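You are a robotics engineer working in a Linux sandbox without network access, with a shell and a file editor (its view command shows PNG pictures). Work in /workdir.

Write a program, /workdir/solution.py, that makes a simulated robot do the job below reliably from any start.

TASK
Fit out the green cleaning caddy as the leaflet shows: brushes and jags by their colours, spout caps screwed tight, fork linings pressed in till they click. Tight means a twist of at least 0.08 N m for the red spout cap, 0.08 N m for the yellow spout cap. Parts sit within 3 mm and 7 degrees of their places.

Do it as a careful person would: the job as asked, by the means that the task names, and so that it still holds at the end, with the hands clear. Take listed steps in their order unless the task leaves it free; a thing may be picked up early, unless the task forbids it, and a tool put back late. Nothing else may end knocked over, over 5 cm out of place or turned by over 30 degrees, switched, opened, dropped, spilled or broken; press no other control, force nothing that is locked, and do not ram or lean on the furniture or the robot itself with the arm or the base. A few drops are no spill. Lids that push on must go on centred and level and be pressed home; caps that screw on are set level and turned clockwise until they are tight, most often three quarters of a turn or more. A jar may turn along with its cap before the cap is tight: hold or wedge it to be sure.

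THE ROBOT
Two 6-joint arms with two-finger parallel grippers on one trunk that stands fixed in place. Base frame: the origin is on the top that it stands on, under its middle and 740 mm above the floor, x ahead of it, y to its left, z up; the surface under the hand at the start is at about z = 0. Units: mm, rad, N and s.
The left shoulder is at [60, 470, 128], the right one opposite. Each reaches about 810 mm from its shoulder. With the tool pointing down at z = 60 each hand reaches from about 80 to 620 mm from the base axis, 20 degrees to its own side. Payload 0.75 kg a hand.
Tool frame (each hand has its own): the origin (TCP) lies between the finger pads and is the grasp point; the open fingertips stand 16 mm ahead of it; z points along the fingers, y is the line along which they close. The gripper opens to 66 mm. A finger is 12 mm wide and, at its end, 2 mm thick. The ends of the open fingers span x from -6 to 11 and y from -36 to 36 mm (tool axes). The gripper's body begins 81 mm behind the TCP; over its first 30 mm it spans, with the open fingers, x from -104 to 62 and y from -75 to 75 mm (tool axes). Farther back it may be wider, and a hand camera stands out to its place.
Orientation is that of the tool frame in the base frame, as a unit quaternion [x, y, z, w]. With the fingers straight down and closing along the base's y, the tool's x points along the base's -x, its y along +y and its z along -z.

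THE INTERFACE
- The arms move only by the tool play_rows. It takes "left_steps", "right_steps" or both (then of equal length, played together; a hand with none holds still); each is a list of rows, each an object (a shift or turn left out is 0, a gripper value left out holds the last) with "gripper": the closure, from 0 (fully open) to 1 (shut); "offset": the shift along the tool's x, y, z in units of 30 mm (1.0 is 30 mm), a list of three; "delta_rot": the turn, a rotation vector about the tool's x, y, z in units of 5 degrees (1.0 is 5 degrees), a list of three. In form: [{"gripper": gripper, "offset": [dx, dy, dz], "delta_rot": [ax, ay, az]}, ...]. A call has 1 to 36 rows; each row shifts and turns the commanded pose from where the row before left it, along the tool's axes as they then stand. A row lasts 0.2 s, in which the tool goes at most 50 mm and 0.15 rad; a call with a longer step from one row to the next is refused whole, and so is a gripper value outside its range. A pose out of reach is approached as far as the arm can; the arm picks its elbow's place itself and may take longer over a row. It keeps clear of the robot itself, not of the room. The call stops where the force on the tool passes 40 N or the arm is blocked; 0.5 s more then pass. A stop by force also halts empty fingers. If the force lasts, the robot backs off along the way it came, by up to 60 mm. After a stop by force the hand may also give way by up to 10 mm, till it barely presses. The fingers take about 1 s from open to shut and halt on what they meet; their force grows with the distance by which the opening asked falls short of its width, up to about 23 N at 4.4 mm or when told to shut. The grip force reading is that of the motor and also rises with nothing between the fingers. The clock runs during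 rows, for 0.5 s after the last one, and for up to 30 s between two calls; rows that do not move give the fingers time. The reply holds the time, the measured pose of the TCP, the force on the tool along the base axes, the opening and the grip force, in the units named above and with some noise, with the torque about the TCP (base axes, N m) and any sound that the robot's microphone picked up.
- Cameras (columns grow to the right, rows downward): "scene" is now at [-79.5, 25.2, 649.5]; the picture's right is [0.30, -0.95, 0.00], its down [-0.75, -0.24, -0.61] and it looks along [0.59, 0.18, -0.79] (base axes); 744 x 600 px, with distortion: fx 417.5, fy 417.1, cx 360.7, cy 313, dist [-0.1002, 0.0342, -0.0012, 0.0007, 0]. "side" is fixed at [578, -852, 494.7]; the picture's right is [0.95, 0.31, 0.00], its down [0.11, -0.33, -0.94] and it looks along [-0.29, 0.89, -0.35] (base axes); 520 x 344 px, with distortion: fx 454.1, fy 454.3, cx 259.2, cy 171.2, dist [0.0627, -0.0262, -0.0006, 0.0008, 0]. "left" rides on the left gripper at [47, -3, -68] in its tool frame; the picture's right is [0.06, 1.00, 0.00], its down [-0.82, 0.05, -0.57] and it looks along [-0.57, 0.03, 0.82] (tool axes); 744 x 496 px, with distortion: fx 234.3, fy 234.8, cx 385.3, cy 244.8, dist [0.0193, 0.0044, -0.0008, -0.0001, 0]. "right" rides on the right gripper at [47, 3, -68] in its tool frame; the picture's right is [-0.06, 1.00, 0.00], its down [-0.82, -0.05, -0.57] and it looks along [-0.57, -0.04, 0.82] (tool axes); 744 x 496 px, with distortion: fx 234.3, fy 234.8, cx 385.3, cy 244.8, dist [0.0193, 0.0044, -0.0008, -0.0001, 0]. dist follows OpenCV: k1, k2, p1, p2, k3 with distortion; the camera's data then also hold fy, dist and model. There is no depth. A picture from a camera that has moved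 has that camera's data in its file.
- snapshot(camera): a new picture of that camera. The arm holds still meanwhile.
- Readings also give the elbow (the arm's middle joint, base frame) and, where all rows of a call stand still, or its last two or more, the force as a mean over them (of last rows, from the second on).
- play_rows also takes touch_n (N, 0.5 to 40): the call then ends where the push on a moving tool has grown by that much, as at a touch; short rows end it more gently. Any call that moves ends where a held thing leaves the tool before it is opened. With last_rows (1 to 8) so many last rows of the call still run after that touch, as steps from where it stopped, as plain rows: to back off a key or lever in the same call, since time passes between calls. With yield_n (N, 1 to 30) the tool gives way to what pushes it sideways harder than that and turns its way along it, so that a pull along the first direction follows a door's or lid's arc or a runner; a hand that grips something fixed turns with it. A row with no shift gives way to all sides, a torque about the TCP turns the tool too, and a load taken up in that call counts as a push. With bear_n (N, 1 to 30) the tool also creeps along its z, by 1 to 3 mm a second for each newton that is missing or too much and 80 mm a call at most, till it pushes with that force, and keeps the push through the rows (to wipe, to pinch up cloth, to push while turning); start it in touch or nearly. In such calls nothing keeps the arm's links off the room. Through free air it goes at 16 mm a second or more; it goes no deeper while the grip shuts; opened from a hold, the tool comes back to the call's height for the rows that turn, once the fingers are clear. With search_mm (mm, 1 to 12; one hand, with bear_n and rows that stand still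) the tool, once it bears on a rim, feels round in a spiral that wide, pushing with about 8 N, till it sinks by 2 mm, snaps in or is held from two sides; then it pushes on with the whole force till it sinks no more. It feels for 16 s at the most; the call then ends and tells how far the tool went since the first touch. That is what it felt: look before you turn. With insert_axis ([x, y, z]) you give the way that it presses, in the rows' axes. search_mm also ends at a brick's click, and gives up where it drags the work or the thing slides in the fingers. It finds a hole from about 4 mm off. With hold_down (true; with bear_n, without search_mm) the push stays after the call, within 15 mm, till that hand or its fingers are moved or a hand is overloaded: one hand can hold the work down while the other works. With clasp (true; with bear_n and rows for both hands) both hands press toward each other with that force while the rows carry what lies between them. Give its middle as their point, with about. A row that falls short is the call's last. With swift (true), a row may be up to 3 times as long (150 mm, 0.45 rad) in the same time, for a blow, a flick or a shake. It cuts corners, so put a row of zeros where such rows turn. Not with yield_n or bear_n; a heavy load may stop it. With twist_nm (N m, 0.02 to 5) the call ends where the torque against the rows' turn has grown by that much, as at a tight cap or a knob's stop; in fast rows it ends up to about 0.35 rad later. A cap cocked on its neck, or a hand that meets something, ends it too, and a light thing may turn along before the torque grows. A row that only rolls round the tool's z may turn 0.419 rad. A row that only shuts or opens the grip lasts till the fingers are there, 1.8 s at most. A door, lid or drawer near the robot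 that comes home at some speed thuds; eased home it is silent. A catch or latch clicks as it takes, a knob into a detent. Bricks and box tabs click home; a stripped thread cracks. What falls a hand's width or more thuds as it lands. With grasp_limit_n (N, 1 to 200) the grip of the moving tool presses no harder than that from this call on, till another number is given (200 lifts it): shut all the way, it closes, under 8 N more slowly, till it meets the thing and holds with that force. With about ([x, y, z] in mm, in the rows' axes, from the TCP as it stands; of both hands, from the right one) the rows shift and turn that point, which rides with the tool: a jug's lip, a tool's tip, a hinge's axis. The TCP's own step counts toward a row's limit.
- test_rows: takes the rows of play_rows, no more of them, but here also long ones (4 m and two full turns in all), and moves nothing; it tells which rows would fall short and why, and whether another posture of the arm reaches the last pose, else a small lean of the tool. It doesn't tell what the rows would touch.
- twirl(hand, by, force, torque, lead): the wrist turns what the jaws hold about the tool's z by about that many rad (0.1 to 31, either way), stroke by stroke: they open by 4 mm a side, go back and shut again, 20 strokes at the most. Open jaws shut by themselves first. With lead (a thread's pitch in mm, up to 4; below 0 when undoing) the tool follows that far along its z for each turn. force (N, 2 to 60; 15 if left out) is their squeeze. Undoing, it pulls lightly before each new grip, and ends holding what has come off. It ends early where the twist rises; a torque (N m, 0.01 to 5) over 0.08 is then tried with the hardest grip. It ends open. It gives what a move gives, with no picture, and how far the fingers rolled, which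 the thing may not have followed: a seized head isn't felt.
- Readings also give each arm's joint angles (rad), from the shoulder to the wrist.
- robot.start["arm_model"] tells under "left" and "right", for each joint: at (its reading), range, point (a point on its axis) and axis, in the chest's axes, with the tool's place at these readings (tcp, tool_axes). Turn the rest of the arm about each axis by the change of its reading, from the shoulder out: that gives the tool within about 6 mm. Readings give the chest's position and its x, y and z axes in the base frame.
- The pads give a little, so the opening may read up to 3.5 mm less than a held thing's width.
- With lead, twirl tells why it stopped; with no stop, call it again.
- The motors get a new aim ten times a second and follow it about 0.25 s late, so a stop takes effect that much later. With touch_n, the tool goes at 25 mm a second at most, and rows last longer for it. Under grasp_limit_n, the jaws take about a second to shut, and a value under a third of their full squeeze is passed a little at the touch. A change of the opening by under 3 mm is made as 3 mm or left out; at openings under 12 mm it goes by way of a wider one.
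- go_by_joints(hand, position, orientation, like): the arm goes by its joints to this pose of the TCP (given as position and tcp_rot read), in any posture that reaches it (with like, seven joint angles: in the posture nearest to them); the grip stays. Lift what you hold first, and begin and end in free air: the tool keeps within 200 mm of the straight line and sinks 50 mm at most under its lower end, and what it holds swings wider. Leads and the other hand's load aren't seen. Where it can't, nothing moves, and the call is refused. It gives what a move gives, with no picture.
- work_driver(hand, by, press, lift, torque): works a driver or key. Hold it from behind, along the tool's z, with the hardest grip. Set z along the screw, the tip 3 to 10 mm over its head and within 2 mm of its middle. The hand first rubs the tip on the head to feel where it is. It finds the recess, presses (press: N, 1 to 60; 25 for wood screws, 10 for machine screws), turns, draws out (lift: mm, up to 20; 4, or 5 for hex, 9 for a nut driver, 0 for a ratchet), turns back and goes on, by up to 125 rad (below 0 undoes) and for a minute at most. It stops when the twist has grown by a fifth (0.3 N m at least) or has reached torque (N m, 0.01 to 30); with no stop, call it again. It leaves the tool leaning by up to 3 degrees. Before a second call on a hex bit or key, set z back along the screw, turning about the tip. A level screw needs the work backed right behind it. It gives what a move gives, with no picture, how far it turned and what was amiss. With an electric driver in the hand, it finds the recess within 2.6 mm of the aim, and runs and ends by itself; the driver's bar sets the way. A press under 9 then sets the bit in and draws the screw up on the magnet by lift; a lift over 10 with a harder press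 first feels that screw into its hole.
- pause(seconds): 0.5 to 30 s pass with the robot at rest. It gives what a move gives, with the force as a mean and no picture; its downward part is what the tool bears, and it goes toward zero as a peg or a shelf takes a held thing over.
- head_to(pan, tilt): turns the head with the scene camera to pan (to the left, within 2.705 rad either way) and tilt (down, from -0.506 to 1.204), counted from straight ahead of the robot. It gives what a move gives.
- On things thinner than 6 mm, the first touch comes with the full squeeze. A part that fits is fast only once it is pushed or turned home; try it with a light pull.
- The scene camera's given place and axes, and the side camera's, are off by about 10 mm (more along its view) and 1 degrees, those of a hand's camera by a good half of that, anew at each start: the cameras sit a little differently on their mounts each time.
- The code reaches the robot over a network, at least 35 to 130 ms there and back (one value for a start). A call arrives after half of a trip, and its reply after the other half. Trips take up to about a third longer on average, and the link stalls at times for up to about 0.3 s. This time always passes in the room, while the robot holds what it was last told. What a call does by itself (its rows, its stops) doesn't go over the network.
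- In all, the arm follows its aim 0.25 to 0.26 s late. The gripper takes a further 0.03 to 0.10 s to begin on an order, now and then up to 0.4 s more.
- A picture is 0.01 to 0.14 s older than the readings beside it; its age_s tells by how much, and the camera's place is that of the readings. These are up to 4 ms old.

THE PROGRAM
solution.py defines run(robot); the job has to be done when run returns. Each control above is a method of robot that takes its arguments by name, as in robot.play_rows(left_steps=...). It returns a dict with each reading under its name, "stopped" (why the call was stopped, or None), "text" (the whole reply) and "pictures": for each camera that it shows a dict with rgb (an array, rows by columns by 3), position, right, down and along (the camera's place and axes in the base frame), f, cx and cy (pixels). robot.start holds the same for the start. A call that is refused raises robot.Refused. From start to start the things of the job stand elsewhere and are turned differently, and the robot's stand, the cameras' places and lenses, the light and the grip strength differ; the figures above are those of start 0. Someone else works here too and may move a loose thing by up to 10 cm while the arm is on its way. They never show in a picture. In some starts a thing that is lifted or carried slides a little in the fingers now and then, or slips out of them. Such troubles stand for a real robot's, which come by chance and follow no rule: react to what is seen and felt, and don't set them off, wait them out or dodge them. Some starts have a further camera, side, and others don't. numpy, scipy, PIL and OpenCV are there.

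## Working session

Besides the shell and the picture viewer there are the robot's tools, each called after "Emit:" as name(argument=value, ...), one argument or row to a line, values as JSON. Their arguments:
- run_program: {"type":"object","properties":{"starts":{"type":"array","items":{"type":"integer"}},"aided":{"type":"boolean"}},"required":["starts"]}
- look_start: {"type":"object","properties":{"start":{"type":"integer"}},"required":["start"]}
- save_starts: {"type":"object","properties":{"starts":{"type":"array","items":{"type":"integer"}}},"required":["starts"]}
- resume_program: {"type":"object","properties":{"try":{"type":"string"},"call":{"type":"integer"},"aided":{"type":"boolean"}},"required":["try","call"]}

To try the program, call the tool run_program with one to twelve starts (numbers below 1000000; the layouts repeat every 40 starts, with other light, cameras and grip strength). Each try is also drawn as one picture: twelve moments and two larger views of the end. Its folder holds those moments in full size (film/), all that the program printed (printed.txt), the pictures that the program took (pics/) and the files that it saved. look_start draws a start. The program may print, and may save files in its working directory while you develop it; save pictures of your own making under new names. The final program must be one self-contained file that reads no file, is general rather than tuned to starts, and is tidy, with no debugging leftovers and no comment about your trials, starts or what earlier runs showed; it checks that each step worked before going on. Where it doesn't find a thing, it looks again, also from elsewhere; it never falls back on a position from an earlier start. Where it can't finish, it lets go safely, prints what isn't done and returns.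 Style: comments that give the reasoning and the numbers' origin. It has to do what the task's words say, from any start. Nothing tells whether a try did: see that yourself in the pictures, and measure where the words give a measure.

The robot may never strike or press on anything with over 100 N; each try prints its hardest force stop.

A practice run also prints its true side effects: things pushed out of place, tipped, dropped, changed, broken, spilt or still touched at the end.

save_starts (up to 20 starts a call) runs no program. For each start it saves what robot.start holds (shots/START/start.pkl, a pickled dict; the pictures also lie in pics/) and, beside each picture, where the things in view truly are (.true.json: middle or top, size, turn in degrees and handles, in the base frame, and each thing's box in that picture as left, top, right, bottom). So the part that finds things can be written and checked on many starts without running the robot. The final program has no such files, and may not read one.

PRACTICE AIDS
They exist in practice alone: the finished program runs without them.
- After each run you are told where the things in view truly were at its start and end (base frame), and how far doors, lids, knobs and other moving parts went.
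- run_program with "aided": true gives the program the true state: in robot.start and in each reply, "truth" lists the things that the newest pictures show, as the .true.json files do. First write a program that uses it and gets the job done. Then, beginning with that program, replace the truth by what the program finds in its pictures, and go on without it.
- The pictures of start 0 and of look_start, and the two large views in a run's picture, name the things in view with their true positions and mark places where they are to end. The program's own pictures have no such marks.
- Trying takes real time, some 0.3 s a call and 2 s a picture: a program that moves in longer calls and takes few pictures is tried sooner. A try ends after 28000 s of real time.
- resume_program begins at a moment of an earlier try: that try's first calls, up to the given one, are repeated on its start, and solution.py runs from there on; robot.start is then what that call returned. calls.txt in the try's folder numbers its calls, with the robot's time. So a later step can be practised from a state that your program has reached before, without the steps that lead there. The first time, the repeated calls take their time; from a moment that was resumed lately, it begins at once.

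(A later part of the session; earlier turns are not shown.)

```bash
cd /workdir; cat src/90_job.py
```

```text
# ======================================================================================
# The job
# ======================================================================================

class Job(Bench):
    HOVER = 9.0  # how far over its place's rim a part waits while the camera checks it
    PUSH = 4.0  # N; the force reading is good to about 1.5 N
    SHOVE = 11.0  # N sideways; the caddy slides from about 15
    TOUCH = 12.0  # N; the joints' friction alone would set off a lighter stop

    @property
    def fitted(self):
        """The part in each finished place, by the place's name."""
        return {part.place.name: part for part in self.world.parts if part.place}

    def goal(self, place):
        return (self.fitted[place.host].pose if place.host else self.world.caddy) @ place.pose

    def reach(self, arm, target):
        """Moves in gently, and once more after a stop; tells if the tool has got there."""
        for _ in range(2):
            if not arm.approach(target, self.TOUCH)["stopped"]:
                break
        return apart(arm.tool, target)[0] < 4

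    # ---- taking a part and putting it down

    def take(self, plan):
        """Stands off the part until a picture from there leaves the plan as it is, then grips and lifts it."""
        part, pick, seen = plan.part, None, False
        for _ in range(6):
            pick = plan.pick(pick)
            if pick is None:
                return None
            arm = pick.arm
            note("pick", part.kind.name, arm.hand, "%.1f" % pick.cost, pose_text(pick.tool), pick.grasp.pinch.point, pick.opening, "skew%d" % round(pick.skew / DEG))  # DEV
            off, turned = apart(arm.tool, backed_off(pick.tool))
            if seen and off < 10 and turned < 12 * DEG and abs(arm.width - pick.opening) < 4:
                break
            seen = self.stand_off(part, pick)
        part.shunned.append(pick.tool)
        try:
            self.close_in(part, pick)
            self.grip(arm, part, pick)
        except Setback:
            if not arm.held:
                arm.withdraw(arm.tool)
            raise
        return arm

    def stand_off(self, part, pick):
        arm = pick.arm
        if arm.width > pick.opening + 2:
            arm.open_to(pick.opening)
        self.go(arm, backed_off(pick.tool))
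        if arm.width < pick.opening - 2:
            arm.open_to(pick.opening)
        if not self.world.confirm(part, self.look(arm, [part])):
            part.shunned.append(pick.tool)
            raise Setback(f"the {part.kind.name} is no longer where it was")
        return True

    def close_in(self, part, pick):
        """Brings the open fingers round the part, and centres them on it by one more picture."""
        arm, on_part, expected = pick.arm, inv(part.pose) @ pick.tool, part.pose
        arm.line(backed_off(pick.tool))
        arrived = self.reach(arm, pick.tool)
        note("  at part", vtext(unstep(inv(pick.tool) @ arm.tool)))  # DEV
        if not arrived:
            raise Setback(f"the fingers did not get round the {part.kind.name}")
        # If it shows from the stand-off each time, but never from here, the grip's width has to tell.
        if not self.world.confirm(part, self.look(arm, [part]), close=True) and len(part.shunned) < 2:
            raise Setback(f"the {part.kind.name} does not show between the fingers")
        target = part.kind.spun_like(part.pose, expected) @ on_part
        note("  shifted", vtext(unstep(inv(pick.tool) @ target)))  # DEV
        if apart(target, pick.tool)[0] > 6:
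            raise Setback(f"the {part.kind.name} has moved")
        if part.kind.slender and part.pose[2, 2] < 0.5:
            target = raised(target, -1.5)  # a lying rod gives the pads so little to hold that they had better touch the ground
        arm.settle(nudged(pick.tool, np.r_[target[:3, 3] - pick.tool[:3, 3], 0, 0, 0]), 0.9, tries=2)

    def grip(self, arm, part, pick):
        pinch, pose = pick.grasp.pinch, part.kind.spun_like(part.pose, pick.tool @ inv(pick.grasp.tool))
        arm.open_to(0)
        part.views, part.last_seen = [], part.middle
        note("  shut %.1f of %.1f" % (arm.width, pinch.width), vtext(unstep(inv(pose) @ arm.tool @ inv(pick.grasp.tool))))  # DEV
        give = 2 if part.kind.slender else 5  # the pads give 1 mm on a rod, unless they have it by their edges, and up to 3.5 on the rest
        if not -give - pinch.taper < arm.width - pinch.width < 2.5 + 25 * pick.skew:
            arm.open_to(pick.opening)
            raise Setback(f"the fingers did not close on the {part.kind.name} as they should")
        # The pads draw the part to the middle between them and square it with their faces.
        grip = inv(arm.tool) @ pose
        point, line = apply(grip, pinch.point), grip[:3, :3] @ pinch.axis
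        square = swing(line, EY * np.sign(line[1]))
        arm.held, arm.strained, part.pose = part, False, None
        arm.pinch = pinch._replace(cost=NOT_TO_FIT) if pick.skew else pinch
        arm.grip = arm.taken = shift(*point * (1, 0, 1)) @ turn(square) @ shift(*-point) @ grip
        arm.line(raised(arm.tool, pick.lift), 8, learn=0)
        self.check_hold(arm)
        part.shunned = []

    def let_go(self, arm):
        """Opens the fingers with the arm relaxed, so that it doesn't spring, and backs off."""
        part, here = arm.held, arm.tool
        arm.anchor()
        arm.open_to(arm.pinch.width + Plan.RELEASE)
        part.pose, part.lean, part.views, arm.held = here @ arm.grip, LOOSE, [], None
        note("  released", vtext(unstep(inv(here) @ arm.tool)))  # DEV
        arm.withdraw(here)

    def put_down(self, arm, pose):
        part = arm.held
        self.go(arm, raised(pose, 20) @ inv(arm.grip))
        self.look(arm)
        self.reach(arm, raised(part.kind.spun_like(pose, arm.tool @ arm.grip), -1) @ inv(arm.grip))
        self.check_hold(arm)
        self.let_go(arm)
        self.world.confirm(part, self.look(arm, [part]))

    def make_room(self, plan):
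        """Moves aside a neighbour that keeps the fingers from the part."""
        aside = plan.hindrance()
        if aside is None:
            plan.part.lose()  # it may have been misjudged
            raise Setback(f"the {plan.kind.name} can't be gripped where it lies")
        note("hindrance", aside.kind.name)  # DEV
        arm = self.take(aside)
        if arm is None:
            raise Setback(f"the {aside.kind.name} can't be moved away from the {plan.kind.name}")
        self.put_down(arm, aside.destination(arm)[0])

    # ---- fitting a part

    def sight_place(self, arm, place):
        """The tool's pose with the held part in its place, from a fresh picture of both."""
        view = self.look(arm)
        if place.host:
            self.world.refit_seated(self.fitted[place.host], view)
        return place.kind.spun_like(self.goal(place), arm.tool @ arm.grip) @ inv(arm.grip)

    def feel_in(self, arm, place, target):
        """Lowers the held part with a light push. Wherever it is held up, it wipes round in a growing spiral.

        The holes have no chamfer and 0.4 to 0.6 mm of play, while pictures and joints err by a
        millimetre or two. A harder push would swing the part in the fingers. Tells if it got down.
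        """
        # Friction holds the part back by some 3.5 mm of the spiral's radius. One held far from its foot swings instead.
        foot, widest = arm.grip[:3, 3], 3.1 if place.kind.slender else 5.1 if arm.pinch.point[2] > 35 else 9.0

        def offset():
            return apply(arm.tool, foot) - apply(target, foot)

        centre, level, radius, angle, rim = np.zeros(3), offset()[2], 0.0, 0.0, None
        for _ in range(60):
            if radius >= (1.1 if offset()[2] < min(4, place.depth - 4.5) else widest):
                break
            before, bearing = offset()[2], arm.force[2] > self.PUSH / 2
            if before < (place.kind.drop or -5):
                return True
            level = max(level - np.clip((0.45 if radius else 0.9) * (self.PUSH - arm.force[2]), -2, 3.5), before - 8)
            middle = centre + level * EZ + bearing * (level - before) * (arm.yielding(foot) - EZ)
            turns = np.linspace(angle, angle + np.pi, max(5, round(radius)))[1:] if radius else [angle] * 2
            arm.wipe([shift(*middle + radius * rot_z(each)[:3, 0]) @ target for each in turns])
            self.check_hold(arm)
            note("    feel r%.1f level %.1f" % (radius, level), offset(), arm.force)  # DEV
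            angle = turns[-1]
            if before - offset()[2] > (1.3 if arm.force[2] < self.PUSH else 3):
                # Sunk after a wipe, the hand is where the hole holds it, unless the part swings.
                found = centre + (0.5 if place.kind.slender else 1) * (offset() * (1, 1, 0) - centre) * (radius > 0)
                centre, radius = found * min(1, min(0.8 * widest, 5) / max(np.linalg.norm(found), 0.1)), 0.0
            elif np.hypot(*arm.force[:2]) > self.SHOVE:
                break
            else:
                rim, radius = offset()[2] if rim is None else rim, max(radius + max(0.4, widest / 13), 1.0)
        return offset()[2] < min(place.kind.glide, place.depth - 3.5) or rim is not None and rim - offset()[2] > place.depth - 3

    def insert(self, arm, place, pose):
        self.go(arm, raised(pose, place.depth + self.HOVER) @ inv(arm.grip))
        arm.sounds = ""
        for aside in (0, 0, 1.5, -1.5):  # a picture errs most along the line of sight, which is across the closing line
            target = self.sight_place(arm, place)
            target = shift(*aside * unit(np.cross(EZ, target[:3, 1]))) @ target
            if gripper(round(arm.width)).gaps(raised(target, place.kind.glide)[None], self.world.obstacles(), 1)[0] < -1:
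                raise Setback(f"the {place.name} has turned or slid so that the hand would be in its way")
            if arm.line(raised(target, place.depth + 4), 4)["stopped"]:
                self.check_hold(arm)
                raise Setback(f"the hand was stopped over the {place.name}'s place")
            arm.settle(raised(target, place.depth + 4), 0.8, arm.grip[:3, 3], 2)
            down = self.feel_in(arm, place, target)
            note("  down", down, vtext(shortfall(self, arm, place)), arm.force)  # DEV
            if self.click_home(arm, down) if place.fix == "click" else down:
                return
            arm.strained = True
            arm.line(raised(target, place.depth + self.HOVER), 5, learn=0)
            self.check_hold(arm)
        raise Setback(f"the {place.name} does not go in")

    def click_home(self, arm, down):
        """Once the part is down, presses ever harder, up to what a push fit may take. Tells if it has clicked."""
        for force in (18, 25, 30):
            if down and "snap" not in arm.sounds:
                arm.press(force)
                note("  click", force, arm.force, arm.sounds)  # DEV
        return "snap" in arm.sounds

    def inspect(self, part, place, view):
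        """Whether the picture has the part in its place. The hand has felt how deep it went; a picture errs by some mm."""
        goal = place.kind.spun_like(self.goal(place), part.pose)
        matches = [self.world.rate(part, [view], goal, lean, reaches, 250, 4) for lean, reaches in ((LEVEL, (4, 3)), (LOOSE, (8, 6, 4, 3)))]
        for match in matches:
            off = difference(match.pose, goal)
            note("  inspect %.2f" % match.score, vtext(off), show(part, match))  # DEV
            if match.score > max(FOUND - 0.05, best_of(matches).score - 0.12) and np.linalg.norm(off[:3]) < 6 and np.linalg.norm(off[3:5]) < 6 * DEG:
                part.pose = goal
                return True
        return False

    # ---- screwing a cap tight

    def over_cap(self, place):
        """The tool's poses, all round, for turning a cap that sits on its neck."""
        return np.array([shift(*self.goal(place)[:3, 3] + 20 * EZ) @ rot_z(k * np.pi / 12) @ DOWN for k in range(24)])

    def turning_pose(self, arm, place):
        """The one of those that leaves the wrist the most room to roll."""
        tools = self.over_cap(place)
        return tools[np.abs(arm.inverse(tools)[:, 5]).argmin()]

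    def twirl(self, arm, part, place, **how):
        """One go at a cap, freshly centred, since the hand drifts as it twirls: how far it rolled, and why it ended."""
        target = raised(self.turning_pose(arm, place), -np.clip(part.turned / 5, 0, 2))
        arm.line(target, 8)
        arm.settle(target, 0.8)
        reply = arm.call("twirl", hand=arm.hand, **how)
        arm.adrift = True
        part.turned += reply["fingers rolled"]
        note("  twirl %.2f" % reply["fingers rolled"], reply["strokes"], vtext(difference(arm.tool, target)), reply["left_ft_torque"], arm.width, arm.sounds)  # DEV
        return reply["fingers rolled"], reply["stopped"] or ""

    def leave_cap(self, arm):
        arm.open_to(CAP_OPENING)
        arm.withdraw(arm.tool)

    def check_cap(self, arm, part, place, walked=False):
        """Makes sure from above that the cap is on its bottle. Pads that slip on a cap walk off it and
        can lever the bottle up in its pocket, where it sticks askew: then it is set straight again."""
        target, goal = self.turning_pose(arm, place), self.goal(place)
        part.pose, part.lean, part.views = goal, LOOSE, []
        view = self.look(arm, [part])
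        if not walked and self.inspect(part, place, view):
            self.world.refit_seated(self.fitted[place.host], view)
            return
        aside = part.middle - apply(goal, part.kind.solid.centre) if self.world.confirm(part, view) else np.inf
        if np.linalg.norm(aside) > 20:
            if self.still_there(self.fitted[place.host], [view]):
                part.turned = None
            raise Setback(f"the {place.name} is not on its bottle")
        note("  straighten", aside)  # DEV
        part.pose, askew = goal, shift(*aside[:2]) @ target
        arm.line(backed_off(askew))
        if self.reach(arm, askew):
            arm.open_to(0)
            arm.line(target, 3, learn=0)
            arm.press(8)
        self.leave_cap(arm)

    def screw_tight(self, arm, part, place):
        """Turns a cap that sits on its neck, from straight above; the square pocket holds the bottle.

        The cap is tight when it meets the full twist at the end of its thread or, a little short of
        that, in two goes running. One that jams early, or never gets tight, is undone: until then,
        lifting it would lift the bottle.
        """
        arm.open_to(CAP_OPENING)
        self.go(arm, backed_off(self.turning_pose(arm, place)))
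        self.check_cap(arm, part, place)
        stops = 0
        for _ in range(9):
            roll, end = self.twirl(arm, part, place, by=5.0, force=15, torque=CAP_TWIST, lead=CAP_PITCH)
            slipped_at = re.search(r"about ([\d.]+) N m", end)
            firm = float(slipped_at.group(1)) > 1.25 * TIGHT if slipped_at else "twist" in end
            stops = 1 + stops * (roll < 1.2) if firm else 0
            if end:
                walked = apart(arm.tool, self.turning_pose(arm, place))[0] > 7
                self.leave_cap(arm)
                self.check_cap(arm, part, place, walked)
            if part.turned > (np.inf, THREAD, 0.65 * THREAD)[stops]:
                return
            if stops == 2:
                break
        for _ in np.arange(min(part.turned, THREAD + 1.5) + 2, 0, -5):
            self.twirl(arm, part, place, by=-5.0, force=25, torque=1.0)
        self.leave_cap(arm)
        part.turned = None
        raise Setback(f"the {place.name} does not get tight")

    # ---- the order of the work

    def advance(self, part, place):
        """Takes the part one step on: to a free spot, into its place or, a cap, tight. Tells if it is done."""
        if part.turned is not None:
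            self.screw_tight(self.arms["left"], part, place)
            return True
        if part.pose is None:
            self.find(part)
        plan = Plan(self.world, self.arms, part, place, self.goal(place))
        arm = self.take(plan)
        if arm is None:
            self.make_room(plan)
            return False
        pose, there = plan.destination(arm)
        note("carry", there, pose_text(pose), pose_text(pose @ inv(arm.grip)))  # DEV
        if not there:
            self.put_down(arm, pose)
            return False
        self.insert(arm, place, pose)
        part.turned = 0.0 if place.fix == "screw" else None
        self.let_go(arm)
        view = self.look(arm, [part])
        if place.fix == "click":
            part.pose = place.kind.spun_like(self.goal(place), part.pose)
        elif not self.inspect(part, place, view):
            self.world.confirm(part, view)
            raise Setback(f"the {place.name} does not sit in its place")
        return place.fix != "screw"

    def empty_hands(self, place=None):
        """After a setback the hands put down what they hold, if they can so that it gets on toward this place."""
        for arm in self.arms.values():
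            if arm.held:
                onward = (place, self.goal(place)) if place and arm.held.kind is place.kind else ()
                self.put_down(arm, Plan(self.world, self.arms, arm.held, *onward).destination(arm, False)[0])

    def workable(self, place):
        """Whether the place's host is in, and the hand has room to turn a cap."""
        if place.host and place.host not in self.fitted:
            return False
        others = self.world.things([part for part in self.world.parts if not part.place or part.place.name == place.host])
        return place.fix != "screw" or gripper(FULL_OPENING).gaps(self.over_cap(place), others, 5).min() > 2

    def fill(self, place):
        """Works at one place until it is filled or its host has come out. False if it has had too many setbacks."""
        spare = [part for part in self.world.parts if part.kind is place.kind and not part.place]
        part = min(spare, key=lambda part: np.inf if part.pose is None else np.linalg.norm(part.middle - self.goal(place)[:3, 3]))
        for arm in self.arms.values():
            arm.barred = []
        setbacks, shaken = 0, False
        for _ in range(25):
            try:
                self.empty_hands(place)
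                if shaken and place.host and not self.still_there(self.fitted[place.host], []):
                    self.strike_off(self.fitted[place.host])
                    return True
                shaken = False
                if self.advance(part, place):
                    part.place = place
                    return True
            except (Setback, self.robot.Refused) as setback:
                note("SETBACK", setback)  # DEV
                setbacks, shaken = setbacks + 1, True
                if setbacks == 10:
                    print(f"Giving up on the {place.name}: {setback}.")
                    break
        return False

    def still_there(self, part, views):
        """Whether a fitted part shows in its place: in these pictures, or else in closer ones."""
        top, eyes = part.middle + 0.5 * part.kind.solid.radius * EZ, []
        for _ in range(4):
            chosen = self.world.best_views(part, top, views)
            match = self.world.rate(part, chosen, part.pose, LOOSE, sliver=4) if chosen else NO_MATCH
            note("  final", part.place.name, len(chosen), "%.2f" % match.score, show(part, match))  # DEV
            if match.score > FOUND - 0.1 and np.less(apart(part.kind.spun_like(match.pose, part.pose), part.pose), (15, 12 * DEG)).all():
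                return True
            view = self.look_at(top, 120, eyes, [part]) if len(eyes) < 3 else None
            if view is None:
                break
            views, eyes = [view], eyes + [view.eye]
        return len(eyes) < 2

    def strike_off(self, part):
        """Takes a part off the finished ones, along with all that it bears."""
        for other in self.world.parts:
            if (other.place and other.place.host == part.place.name) or (not other.place and other.turned is not None):
                other.lose()
        part.lose()

    def review_caddy(self):
        """Looks over the finished places, and strikes off any whose part is gone."""
        views = list(self.sweep(190, [], [(0, 130), (0, 0), (0, -130)]))
        for part in self.fitted.values():
            if part.place and not self.still_there(part, views):
                self.strike_off(part)

    def persist(self, action):
        """Has a few goes at something that a setback should not end."""
        for _ in range(4):
            with contextlib.suppress(Setback, self.robot.Refused):
                return action()

    def missing(self):
        return [place for place in chosen_places(self.world.places) if place.name not in self.fitted]

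    def work_through(self):
        """Fills the missing places in the leaflet's order, going back a few times where a host comes out."""
        given_up = []
        for _ in range(len(self.missing()) + 8):
            places = [place for place in self.missing() if place.name not in given_up and self.workable(place)]
            places and note("=====", places[0].name)  # DEV
            if places and not self.fill(places[0]):
                given_up.append(places[0].name)

    def run(self):
        try:
            self.survey()
        except Setback as setback:
            print(f"Nothing is done: {setback}.")
            return
        for _ in range(2):
            self.work_through()
            self.persist(self.empty_hands)
            self.persist(self.review_caddy)
            if not self.missing():
                break
        for arm in self.arms.values():
            self.persist(functools.partial(self.rest, arm))
        print("Not done: " + ", ".join(place.name for place in self.missing()) if self.missing() else "The caddy is fitted out.")


def run(robot):
    Job(robot).run()
```

```bash
cd /workdir; cat src/60_world.py
```

```text
# ======================================================================================
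# What is known of the bench, and finding parts in pictures
# ======================================================================================

class Part:
    def __init__(self, kind):
        self.kind = kind
        self.pose = None  # None while it is lost or in a hand
        self.views = []  # the latest pictures that show it at this pose
        self.lean = LEVEL
        self.place = None  # where it has been fitted
        self.turned = None  # of a cap that the thread has caught: how far it has been turned (rad)
        self.last_seen = np.array([300.0, 0.0, MAT])
        self.shunned = []  # tool poses from which it has been tried in vain

    @property
    def middle(self):
        return apply(self.pose, self.kind.solid.centre)

    @property
    def loose(self):
        return self.pose is not None and self.place is None and self.turned is None

    def lose(self):
        if self.pose is not None:
            self.last_seen, self.pose, self.views, self.place = self.middle, None, [], None


FOUND, SURE = 0.58, 0.7  # a score is the share of edges and colours that fit: chance gives up to a half, and shade costs up to a third
LEVEL, LOOSE, FREE = 0.012, 0.04, 0.25  # how far a part may lean (rad): on a level, in a socket, over an edge
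Match = collections.namedtuple("Match", "score pose lean views")
NO_MATCH = Match(0.0, None, LEVEL, [])


def best_of(matches):
    return max(matches, key=lambda match: match.score, default=NO_MATCH)


class World:
    def __init__(self, survey, places):
        self.survey, self.places = survey, places
        self.parts = [Part(place.kind) for place in places]
        self.surveyed = False
        self.slid = np.eye(4)  # how the caddy has moved since the survey

    @property
    def bench(self):
        """The frame of all that stands fast: the caddy's, as it was found."""
        return self.survey.caddy

    @property
    def caddy(self):
        return self.slid @ self.bench

    def lost(self):
        """The parts that have to be looked for; a cap on its thread goes wherever its bottle does."""
        held = [arm.held for arm in self.survey.arms.values()]
        return [part for part in self.parts if part.pose is None and part not in held and part.turned is None]

    def ground(self):
        return [(solid, self.bench) for solid in (TABLE, MAT_SHAPE)]

    def things(self, without=()):
        """What stands on the ground."""
        parts = [(part.kind.solid, part.pose) for part in self.parts if part.pose is not None and part not in without]
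        return [(CADDY, self.caddy)] + [(solid, self.bench) for solid in HOLDERS] + parts

    def room(self):
        return [(solid, self.bench) for solid in LEAFLETS + [OTHER_KIT, WALLS]] + [(solid, np.eye(4)) for solid in ROBOT_PARTS]

    def obstacles(self, without=()):
        return self.ground() + self.things(without) + self.room()

    def hazards(self, without=()):
        """The obstacles and, until the parts have been found, all the space that they might fill."""
        return self.obstacles(without) + ([] if self.surveyed else [(UNSEEN, self.bench)])

    def level(self, xy):
        """The height of the ground, a fixture or a fitted part; minus infinity off the table."""
        levels = np.full(len(xy), -np.inf)
        for solid, pose in self.ground() + self.things([part for part in self.parts if not part.place]):
            if np.linalg.norm(xy - apply(pose, solid.centre)[:2], axis=1).min() < solid.radius:
                levels = np.max([levels] + [piece.top(xy, pose) for piece in solid.pieces], axis=0)
        return levels

    def sunk(self, part):
        """How far the part has to rise to be clear of the holder, pocket or edge that it sits in."""
        points = apply(part.pose, part.kind.solid.skin[0][::4])
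        return np.clip((self.level(points[:, :2]) - points[:, 2]).max(), 0, 45)

    def prepare(self, view):
        """Takes the light's colour from the bare mat and table, and readies the view for colours."""
        grid = np.mgrid[-300:420:14, -420:420:14].reshape(2, -1).T
        on_mat = MAT_SHAPE.distance(np.c_[grid, np.full(len(grid), MAT)]) < 0.1
        points = apply(self.bench, np.c_[grid, np.where(on_mat, MAT, 0) + 0.5])
        shown = view.shows(points, self.obstacles(), 0)
        colours = view.sample(view.project(points[shown])[None])[0] if shown.any() else view.rgb.reshape(-1, 3)
        if shown.any():
            colours = colours / np.where(on_mat[shown, None], 1, (0.97, 0.81, 0.62))  # the table's wood against the mat
        brightness = colours.mean(1, keepdims=True) + 1
        view.balance(np.median(colours / brightness, axis=0) * np.median(brightness))
        return view

    # ---- rating and fitting a pose

    def best_views(self, part, centre, views, count=3):
        """The views that show most of a place, from close by and from different sides."""
        probes = centre + np.vstack([np.zeros(3), np.eye(3), -np.eye(3)[:2]]) * 0.5 * part.kind.solid.radius
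        others, chosen = self.obstacles([part]), []
        worth = np.array([view.shows(probes, others, 0).mean() ** 2 / np.linalg.norm(view.eye - centre) for view in views])
        while len(chosen) < count and worth.max(initial=0) > 1 / 1200:
            chosen.append(views[worth.argmax()])
            worth *= [min(1, angle_between(view.eye - centre, chosen[-1].eye - centre) / (35 * DEG)) for view in views]
        return chosen

    def afloat(self, kind, pose):
        """How high a pose is over a holder's socket or over bare level ground, and how well that is known; else zero."""
        for foot in apply(self.bench, np.reshape(kind.sockets, (-1, 3))) if pose[2, 2] > 0.98 else ():
            if np.linalg.norm(foot - pose[:3, 3]) < 8:
                return pose[2, 3] - foot[2], 0.1
        corners = apply(pose, kind.solid.corners)
        levels = self.level(corners[::3, :2])
        height = corners[:, 2].min() - levels[0]
        bare = -1 < levels.min() and levels.max() < min(MAT, levels.min()) + 0.5
        return (height, 0.5) if bare and abs(height) < 8 else (0.0, 1.5)

    def rate(self, part, views, pose, lean, reaches=(6, 4, 3), limit=150, sliver=0):
        """Fits a pose of the part to some views, and rates it from 0 to 1 by edges and colours.

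        A `sliver` of its key colour, up to that many samples, is not judged: that suits a part that is expected there.
        """
        kind, solid = part.kind, part.kind.solid
        others = in_the_way(views, apply(pose, solid.centre), solid.radius + 10, self.obstacles([part]))
        height, play = self.afloat(kind, pose)  # what a part stands on tells its height better than a picture does
        spread = [6, 6, 6 if lean == FREE and play > 0.1 else play, lean, lean, 0.2]
        fit = fit_freely(views, solid, shift(0, 0, -height) @ pose, spread, others, solid.centre, reaches=reaches, limit=limit)
        patches = [Patches(view, solid, fit.pose, others, 2, slip) for view, slip in zip(views, fit.slips)]
        colour = sum(p.support * p.share for p in patches) / max(sum(p.share for p in patches), 0.3)
        keyed = np.concatenate([p.suits[p.colours == COLOURS.index(kind.key)] for p in patches])
        doubt = max(0, 0.4 - keyed.mean()) if len(keyed) > sliver else 0.1  # brushes, for one, differ by their collars alone
        doubt += max(0, 0.4 - max(p.share for p in patches)) + 0.03 * max(0, abs(self.afloat(kind, fit.pose)[0]) - 2)
        return Match((fit.support + colour) / 2 - 0.6 * doubt - 0.1 * lean, fit.pose, lean, views)

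    def plausible(self, part, match):
        """The match, marked down if it has the part floating or sunk into something."""
        points = apply(match.pose, part.kind.solid.skin[0][::3])
        gaps = np.min([solid.distance(apply(inv(pose), points)) for solid, pose in self.obstacles([part])], axis=0)
        loose = np.array([solid.distance(apply(inv(pose), points)) for solid, pose in self.things([part]) + self.room()]).min(0)
        upside_down = match.pose[2, 2] < -0.7  # rare, and from afar a block looks the same both ways
        return match._replace(score=match.score - 0.02 * max(0, abs(gaps.min()) - 5) - 2 * np.mean(loose < -1.5) - 0.03 * upside_down)

    def resting_poses(self, kind, xy):
        """The ways that a part may lie at a place: on the level there, or tipped over an edge nearby."""
        rim = ring(0.8 * kind.solid.radius, 0, sides=12)
        levels = np.maximum(0, self.level(np.r_[[xy], xy + rim[:, :2]]))
        downhill = (levels.mean() - levels[1:]) @ rim
        # A rod that stands upright on a rack or a block is in one of its holes, not on top of it.
        rests = [rest for rest in kind.rests if not (kind.slender and rest is UPRIGHT and levels.max() > MAT + 1)]
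        for orientation in (orientation for rest in rests for orientation in kind.yawed(rest)):
            yield kind.laid(orientation, xy, levels[0]), LEVEL
            if 3 < np.ptp(levels) < 20 and np.linalg.norm(downhill) > 1:
                tipped = turn(np.cross(EZ, unit(downhill)) * min(0.33, np.ptp(levels) / kind.solid.radius)) @ orientation
                yield kind.laid(tipped, xy, levels.min()), FREE

    def guesses(self, part, views, xy, span):
        """For each way that the part may lie, where round xy it best matches the pictures."""
        solid, level = part.kind.solid, max(0, self.level(np.array([xy]))[0])
        others = in_the_way(views, (*xy, level), 2 * solid.radius, self.things([part]) + self.room())
        mm_per_px = np.linalg.norm(views[0].eye - (*xy, level)) / views[0].f
        blur = max(1.5, 0.05 * solid.radius / mm_per_px)  # half a step of yaw moves an edge about that far
        steps = np.arange(-span, span + 1e-6, blur * mm_per_px)
        offsets = np.array([(x, y, 0) for x in steps for y in steps])
        for pose, lean in self.resting_poses(part.kind, xy):
            middle, scores, shares = apply(pose, solid.centre), 0, 0
            for view in views:
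                outline, patches = Outline(view, solid, pose, others, 50), Patches(view, solid, pose, others, 5)
                if patches.share > 0.15 and len(outline.uv) >= 6:
                    moves = (view.project(middle + offsets) - view.project(middle))[:, None]
                    scores += patches.share * (view.on_edges(outline.uv + moves, outline.across, blur).mean(1) +
                                               view.in_colour(patches.uv + moves, patches.colours) @ patches.weights) / 2
                    shares += patches.share
            if shares:
                yield scores.max() / max(shares, 0.4), shift(*offsets[scores.argmax()]) @ pose, lean, blur

    def locate(self, part, views, xy, span):
        """The best match for the part round xy, however it lies."""
        guesses = sorted(self.guesses(part, views[:2], xy, span), key=lambda guess: -guess[0])[:5]
        if not guesses or guesses[0][0] < 0.35:
            return NO_MATCH
        reaches = np.geomspace(max(6, 2.5 * guesses[0][3]), 3, 4).round().astype(int)
        matches = [self.rate(part, views, pose, lean, reaches, 80) for _, pose, lean, _ in guesses]
        best = best_of(matches)
        starts = [best.pose]
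        if 0.45 < best.score < SURE:
            middle = shift(*apply(best.pose, part.kind.solid.centre))
            starts += [middle @ turn(sign * 0.25 * axis) @ inv(middle) @ best.pose for axis in (EX, EY) for sign in (1, -1)]
        matches += [self.rate(part, views, pose, FREE, reaches + 1, 80) for pose in starts]
        return best_of(self.plausible(part, match) for match in matches)

    # ---- finding parts

    def proposals(self, part, view):
        """Places where the picture shows about as much of the part's key colour as it should, with weights."""
        kind, expected = part.kind, part.kind.key_area
        _, _, stats, centres = cv2.connectedComponentsWithStats(cv2.medianBlur(view.mask(kind.key), 3) & view.valid)
        rays = view.rays(centres[1:])
        falls = np.minimum(rays[:, 2], -0.01)
        areas = stats[1:, cv2.CC_STAT_AREA] * ((view.eye[2] - 25) / falls / view.f) ** 2 * (rays @ view.camera[:3, 2]) ** 3
        fitting = (falls < -0.3) & (areas > 0.12 * expected) & (areas < 4 * expected)
        for height in kind.key_heights if fitting.any() else ():
            levels = np.arange(110, -1, -2)
            points = view.eye + rays[fitting, None] * ((levels + height - view.eye[2]) / falls[fitting, None])[..., None]
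            landed = levels <= self.level(points[..., :2].reshape(-1, 2)).reshape(-1, len(levels)) + 1
            points = points[np.arange(len(points)), landed.argmax(1)]
            distances = np.linalg.norm(points - view.eye, axis=1)
            good = landed.any(1) & (distances < 520) & view.shows(points, self.obstacles([part]), 0)
            weights = 200 / np.maximum(distances, 200) / (1 + np.log(areas[fitting] / expected) ** 2)
            # With a known thing behind it, the colour most likely belongs to that.
            behind = view.on_level(centres[1:][fitting], MAT + 2)
            weights[~in_sight(view.eye, behind, self.things([part]) + self.room(), 2)] *= 0.05
            yield from zip(points[good, :2], weights[good])

    def search(self, part, views):
        """The best match for a part in the holders' free sockets or where its colour shows."""
        kind, best = part.kind, NO_MATCH
        for foot in kind.sockets:
            pose = self.bench @ shift(*foot)
            chosen = self.best_views(part, apply(pose, kind.solid.centre) + 0.5 * kind.sunk * EZ, views)
            if chosen and not any(other.pose is not None and apart(other.pose, pose)[0] < 15 for other in self.parts):
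                best = best_of([best, self.rate(part, chosen, pose, LOOSE, (8, 6, 4, 3))])
        if best.score > FOUND:
            return best
        span = 6 + 0.6 * kind.solid.radius
        found = [(*xy, weight) for view in views for xy, weight in self.proposals(part, view)]
        found = np.array(found).reshape(-1, 3)
        for _ in range(5):
            if best.score > SURE or not len(found):
                break
            close = np.linalg.norm(found[:, None, :2] - found[:, :2], axis=2) < span
            group = close[(close @ found[:, 2]).argmax()]
            xy, weight, found = np.average(found[group, :2], 0, found[group, 2]), found[group, 2].sum(), found[~group]
            chosen = self.best_views(part, np.r_[xy, max(0, self.level(xy[None])[0]) + 0.5 * kind.solid.radius], views)
            match = self.locate(part, chosen, xy, span) if chosen else NO_MATCH
            note("    try", kind.name, xy, "w%.1f n%d %.2f" % (weight, len(chosen), match.score), show(part, match))  # DEV
            best = best_of([best, match])
        return best

    def detect(self, views, parts):
        """Looks for those of these parts that are lost: the plainest first, since they hide and mimic others."""
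        for part in 2 * sorted(parts, key=lambda part: (not part.kind.sockets, -part.kind.key_area)):
            if part.pose is None:
                match = self.search(part, views)
                note("  detect", part.kind.name, "%.2f" % match.score, show(part, match))  # DEV
                if match.score > FOUND:
                    _, part.pose, part.lean, part.views = match

    # ---- keeping track of things

    def trim(self, view):
        """Where enough of the caddy shows, takes out what error is left in this very posture.

        That is up to 4 mm. If it is plainly more, the caddy has been pushed along the mat, with all that is in it.
        """
        arm = view.arm
        others = self.things()[1:] + ([(arm.held.kind.solid, arm.tool @ arm.grip)] if arm.held else [])

        def fit_caddy(sideways, yaw, reaches):
            return fit_freely([view], CADDY, self.caddy, [sideways, sideways, 1.2, 0.4 * DEG, 0.4 * DEG, yaw], others,
                              apply(inv(self.caddy), arm.tool[:3, 3]), reaches=reaches, noise=1.5)

        fit = fit_caddy(1.2, 0.4 * DEG, (7, 5, 4, 3))
        note("  trim %.2f %d" % (fit.support, fit.count), fit.x[:3], np.degrees(fit.x[3:6]), "%.2f" % fit.x[6])  # DEV
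        far = np.hypot(*fit.x[:2]) > 3
        if fit.count > 150 and (far or fit.support < 0.8):
            loose = fit_caddy(8, 2 * DEG, (18, 11, 7, 4, 3))
            note("  loose %.2f %d" % (loose.support, loose.count), loose.x[:3], np.degrees(loose.x[3:6]))  # DEV
            level = np.hypot(*loose.x[3:5]) < 1.2 * DEG  # if not, it has caught the wrong one of a rail's close lines
            if level and loose.support > max(0.8, fit.support + (-0.02 if far else 0.05)):
                if np.hypot(*loose.x[:2]) > 4.5 and (loose.support > 0.93 or fit.support < 0.5):
                    note("  SLID")  # DEV
                    self.follow_caddy(on_table(loose.pose) @ inv(self.caddy))
                fit = loose
        if fit.support > 0.6 and fit.count > 80:
            arm.trim = inv(arm.tool) @ self.caddy @ inv(fit.pose) @ arm.tool
            view.camera = arm.camera(view.q)

    def follow_caddy(self, move):
        self.slid = move @ self.slid
        for part in self.parts:
            if part.place:
                part.pose = move @ part.pose

    def confirm(self, part, view, close=False):
        """Sharpens the part's pose by a new picture, or marks it lost if it isn't there.

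        From `close` by, with the fingers round it, too little of it may show to find it anew or to call it lost.
        """
        match = self.rate(part, [view], part.pose, part.lean, (10, 6, 4, 3), sliver=np.inf if close else 4)
        if match.score < SURE and not close:
            match = best_of([match, self.locate(part, [view], part.middle[:2], 6 + 0.6 * part.kind.solid.radius)])
        note("  confirm", part.kind.name, "%.2f" % match.score, show(part, match))  # DEV
        if match.score < FOUND - 0.08:
            if not close:
                part.lose()
            return False
        earlier = part.views[:2] if np.linalg.norm(apply(match.pose, part.kind.solid.centre) - part.middle) < 10 else []
        if earlier:
            together = best_of(self.rate(part, [view] + earlier, match.pose, lean, (6, 4, 3), 200) for lean in {match.lean, FREE})
            note("  together", len(together.views), "%.2f" % together.score, show(part, together))  # DEV
            match = together if together.score > min(SURE, match.score - 0.1) else match
        _, part.pose, part.lean, part.views = match
        return True

    def review(self, view, without=()):
        """Looks afresh for any loose part close by whose colours are gone from its place."""
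        for part in self.parts:
            if part.loose and part not in without and np.linalg.norm(part.middle - view.eye) < 280:
                patches = Patches(view, part.kind.solid, part.pose, self.obstacles([part]), 2)
                keyed = patches.suits[patches.colours == COLOURS.index(part.kind.key)]
                if patches.share > 0.7 and len(keyed) > 3 and keyed.mean() < 0.3 and not self.confirm(part, view):
                    self.detect([view], [part])

    def refit_grip(self, view):
        """Finds how the held part sits in the fingers: as it was taken or, if that fits worse, slid or swung.

        A swing shows so little that it is believed only on good evidence, or once the part has been pushed.
        """
        arm = view.arm
        solid, tool = arm.held.kind.squeezed(arm.pinch, arm.width), arm.tool
        pad = shift(*arm.pinch.pad) @ turn(swing(EZ, unit(-tool[2, :3] * (1, 0, 1))))  # with z the way that the part would slide

        def attempt(start, spread):
            fit = Fit([view], solid, lambda x: tool @ pad @ step(x) @ start @ inv(pad) @ arm.taken, spread,
                      self.things(), reaches=(12, 8, 5, 3) if spread[0] > 0.9 else (6, 4, 3), limit=200, noise=1.0)
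            return Match((fit.support + Patches(view, solid, fit.pose, self.things()).support) / 2, fit.pose, FREE, [view])

        # The pads fix the part's y and its turns about x and z.
        match = attempt(np.eye(4), (0.8, 0.3, 0.8, 0.012, 0.025, 0.015))
        starts = [(0, 0)] if match.score > 0.78 else itertools.product((0, 5, 11, 19), (0, -0.25, 0.25))
        slid = best_of(attempt(shift(0, 0, slide) @ rot_y(swung), (1, 0.5, 4, 0.03, 0.15, 0.04)) for slide, swung in starts)
        note("  grip %.2f %.2f" % (match.score, slid.score), *(grip_text(arm, inv(tool) @ m.pose) for m in (match, slid)))  # DEV
        arm.grip = inv(tool) @ match.pose
        if slid.score > max(match.score + (0.02 if arm.strained else 0.08), 0.55):
            arm.grip = arm.taken = inv(tool) @ slid.pose
        view.blockers.append((solid, inv(arm.mount) @ arm.grip))

    def refit_seated(self, part, view):
        """Sharpens the pose of a fitted part, which has no more than its play to move in."""
        others = in_the_way([view], part.middle, part.kind.solid.radius, self.obstacles([part]))
        fit = fit_freely([view], part.kind.solid, part.pose, (0.7, 0.7, 0.5, 0.008, 0.008, 0.015), others, reaches=(5, 4, 3), noise=1.0)
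        note("  host %.2f %d" % (fit.support, fit.count), fit.x[:3], np.degrees(fit.x[3:6]))  # DEV
        if fit.support > 0.5:
            part.pose = fit.pose
```

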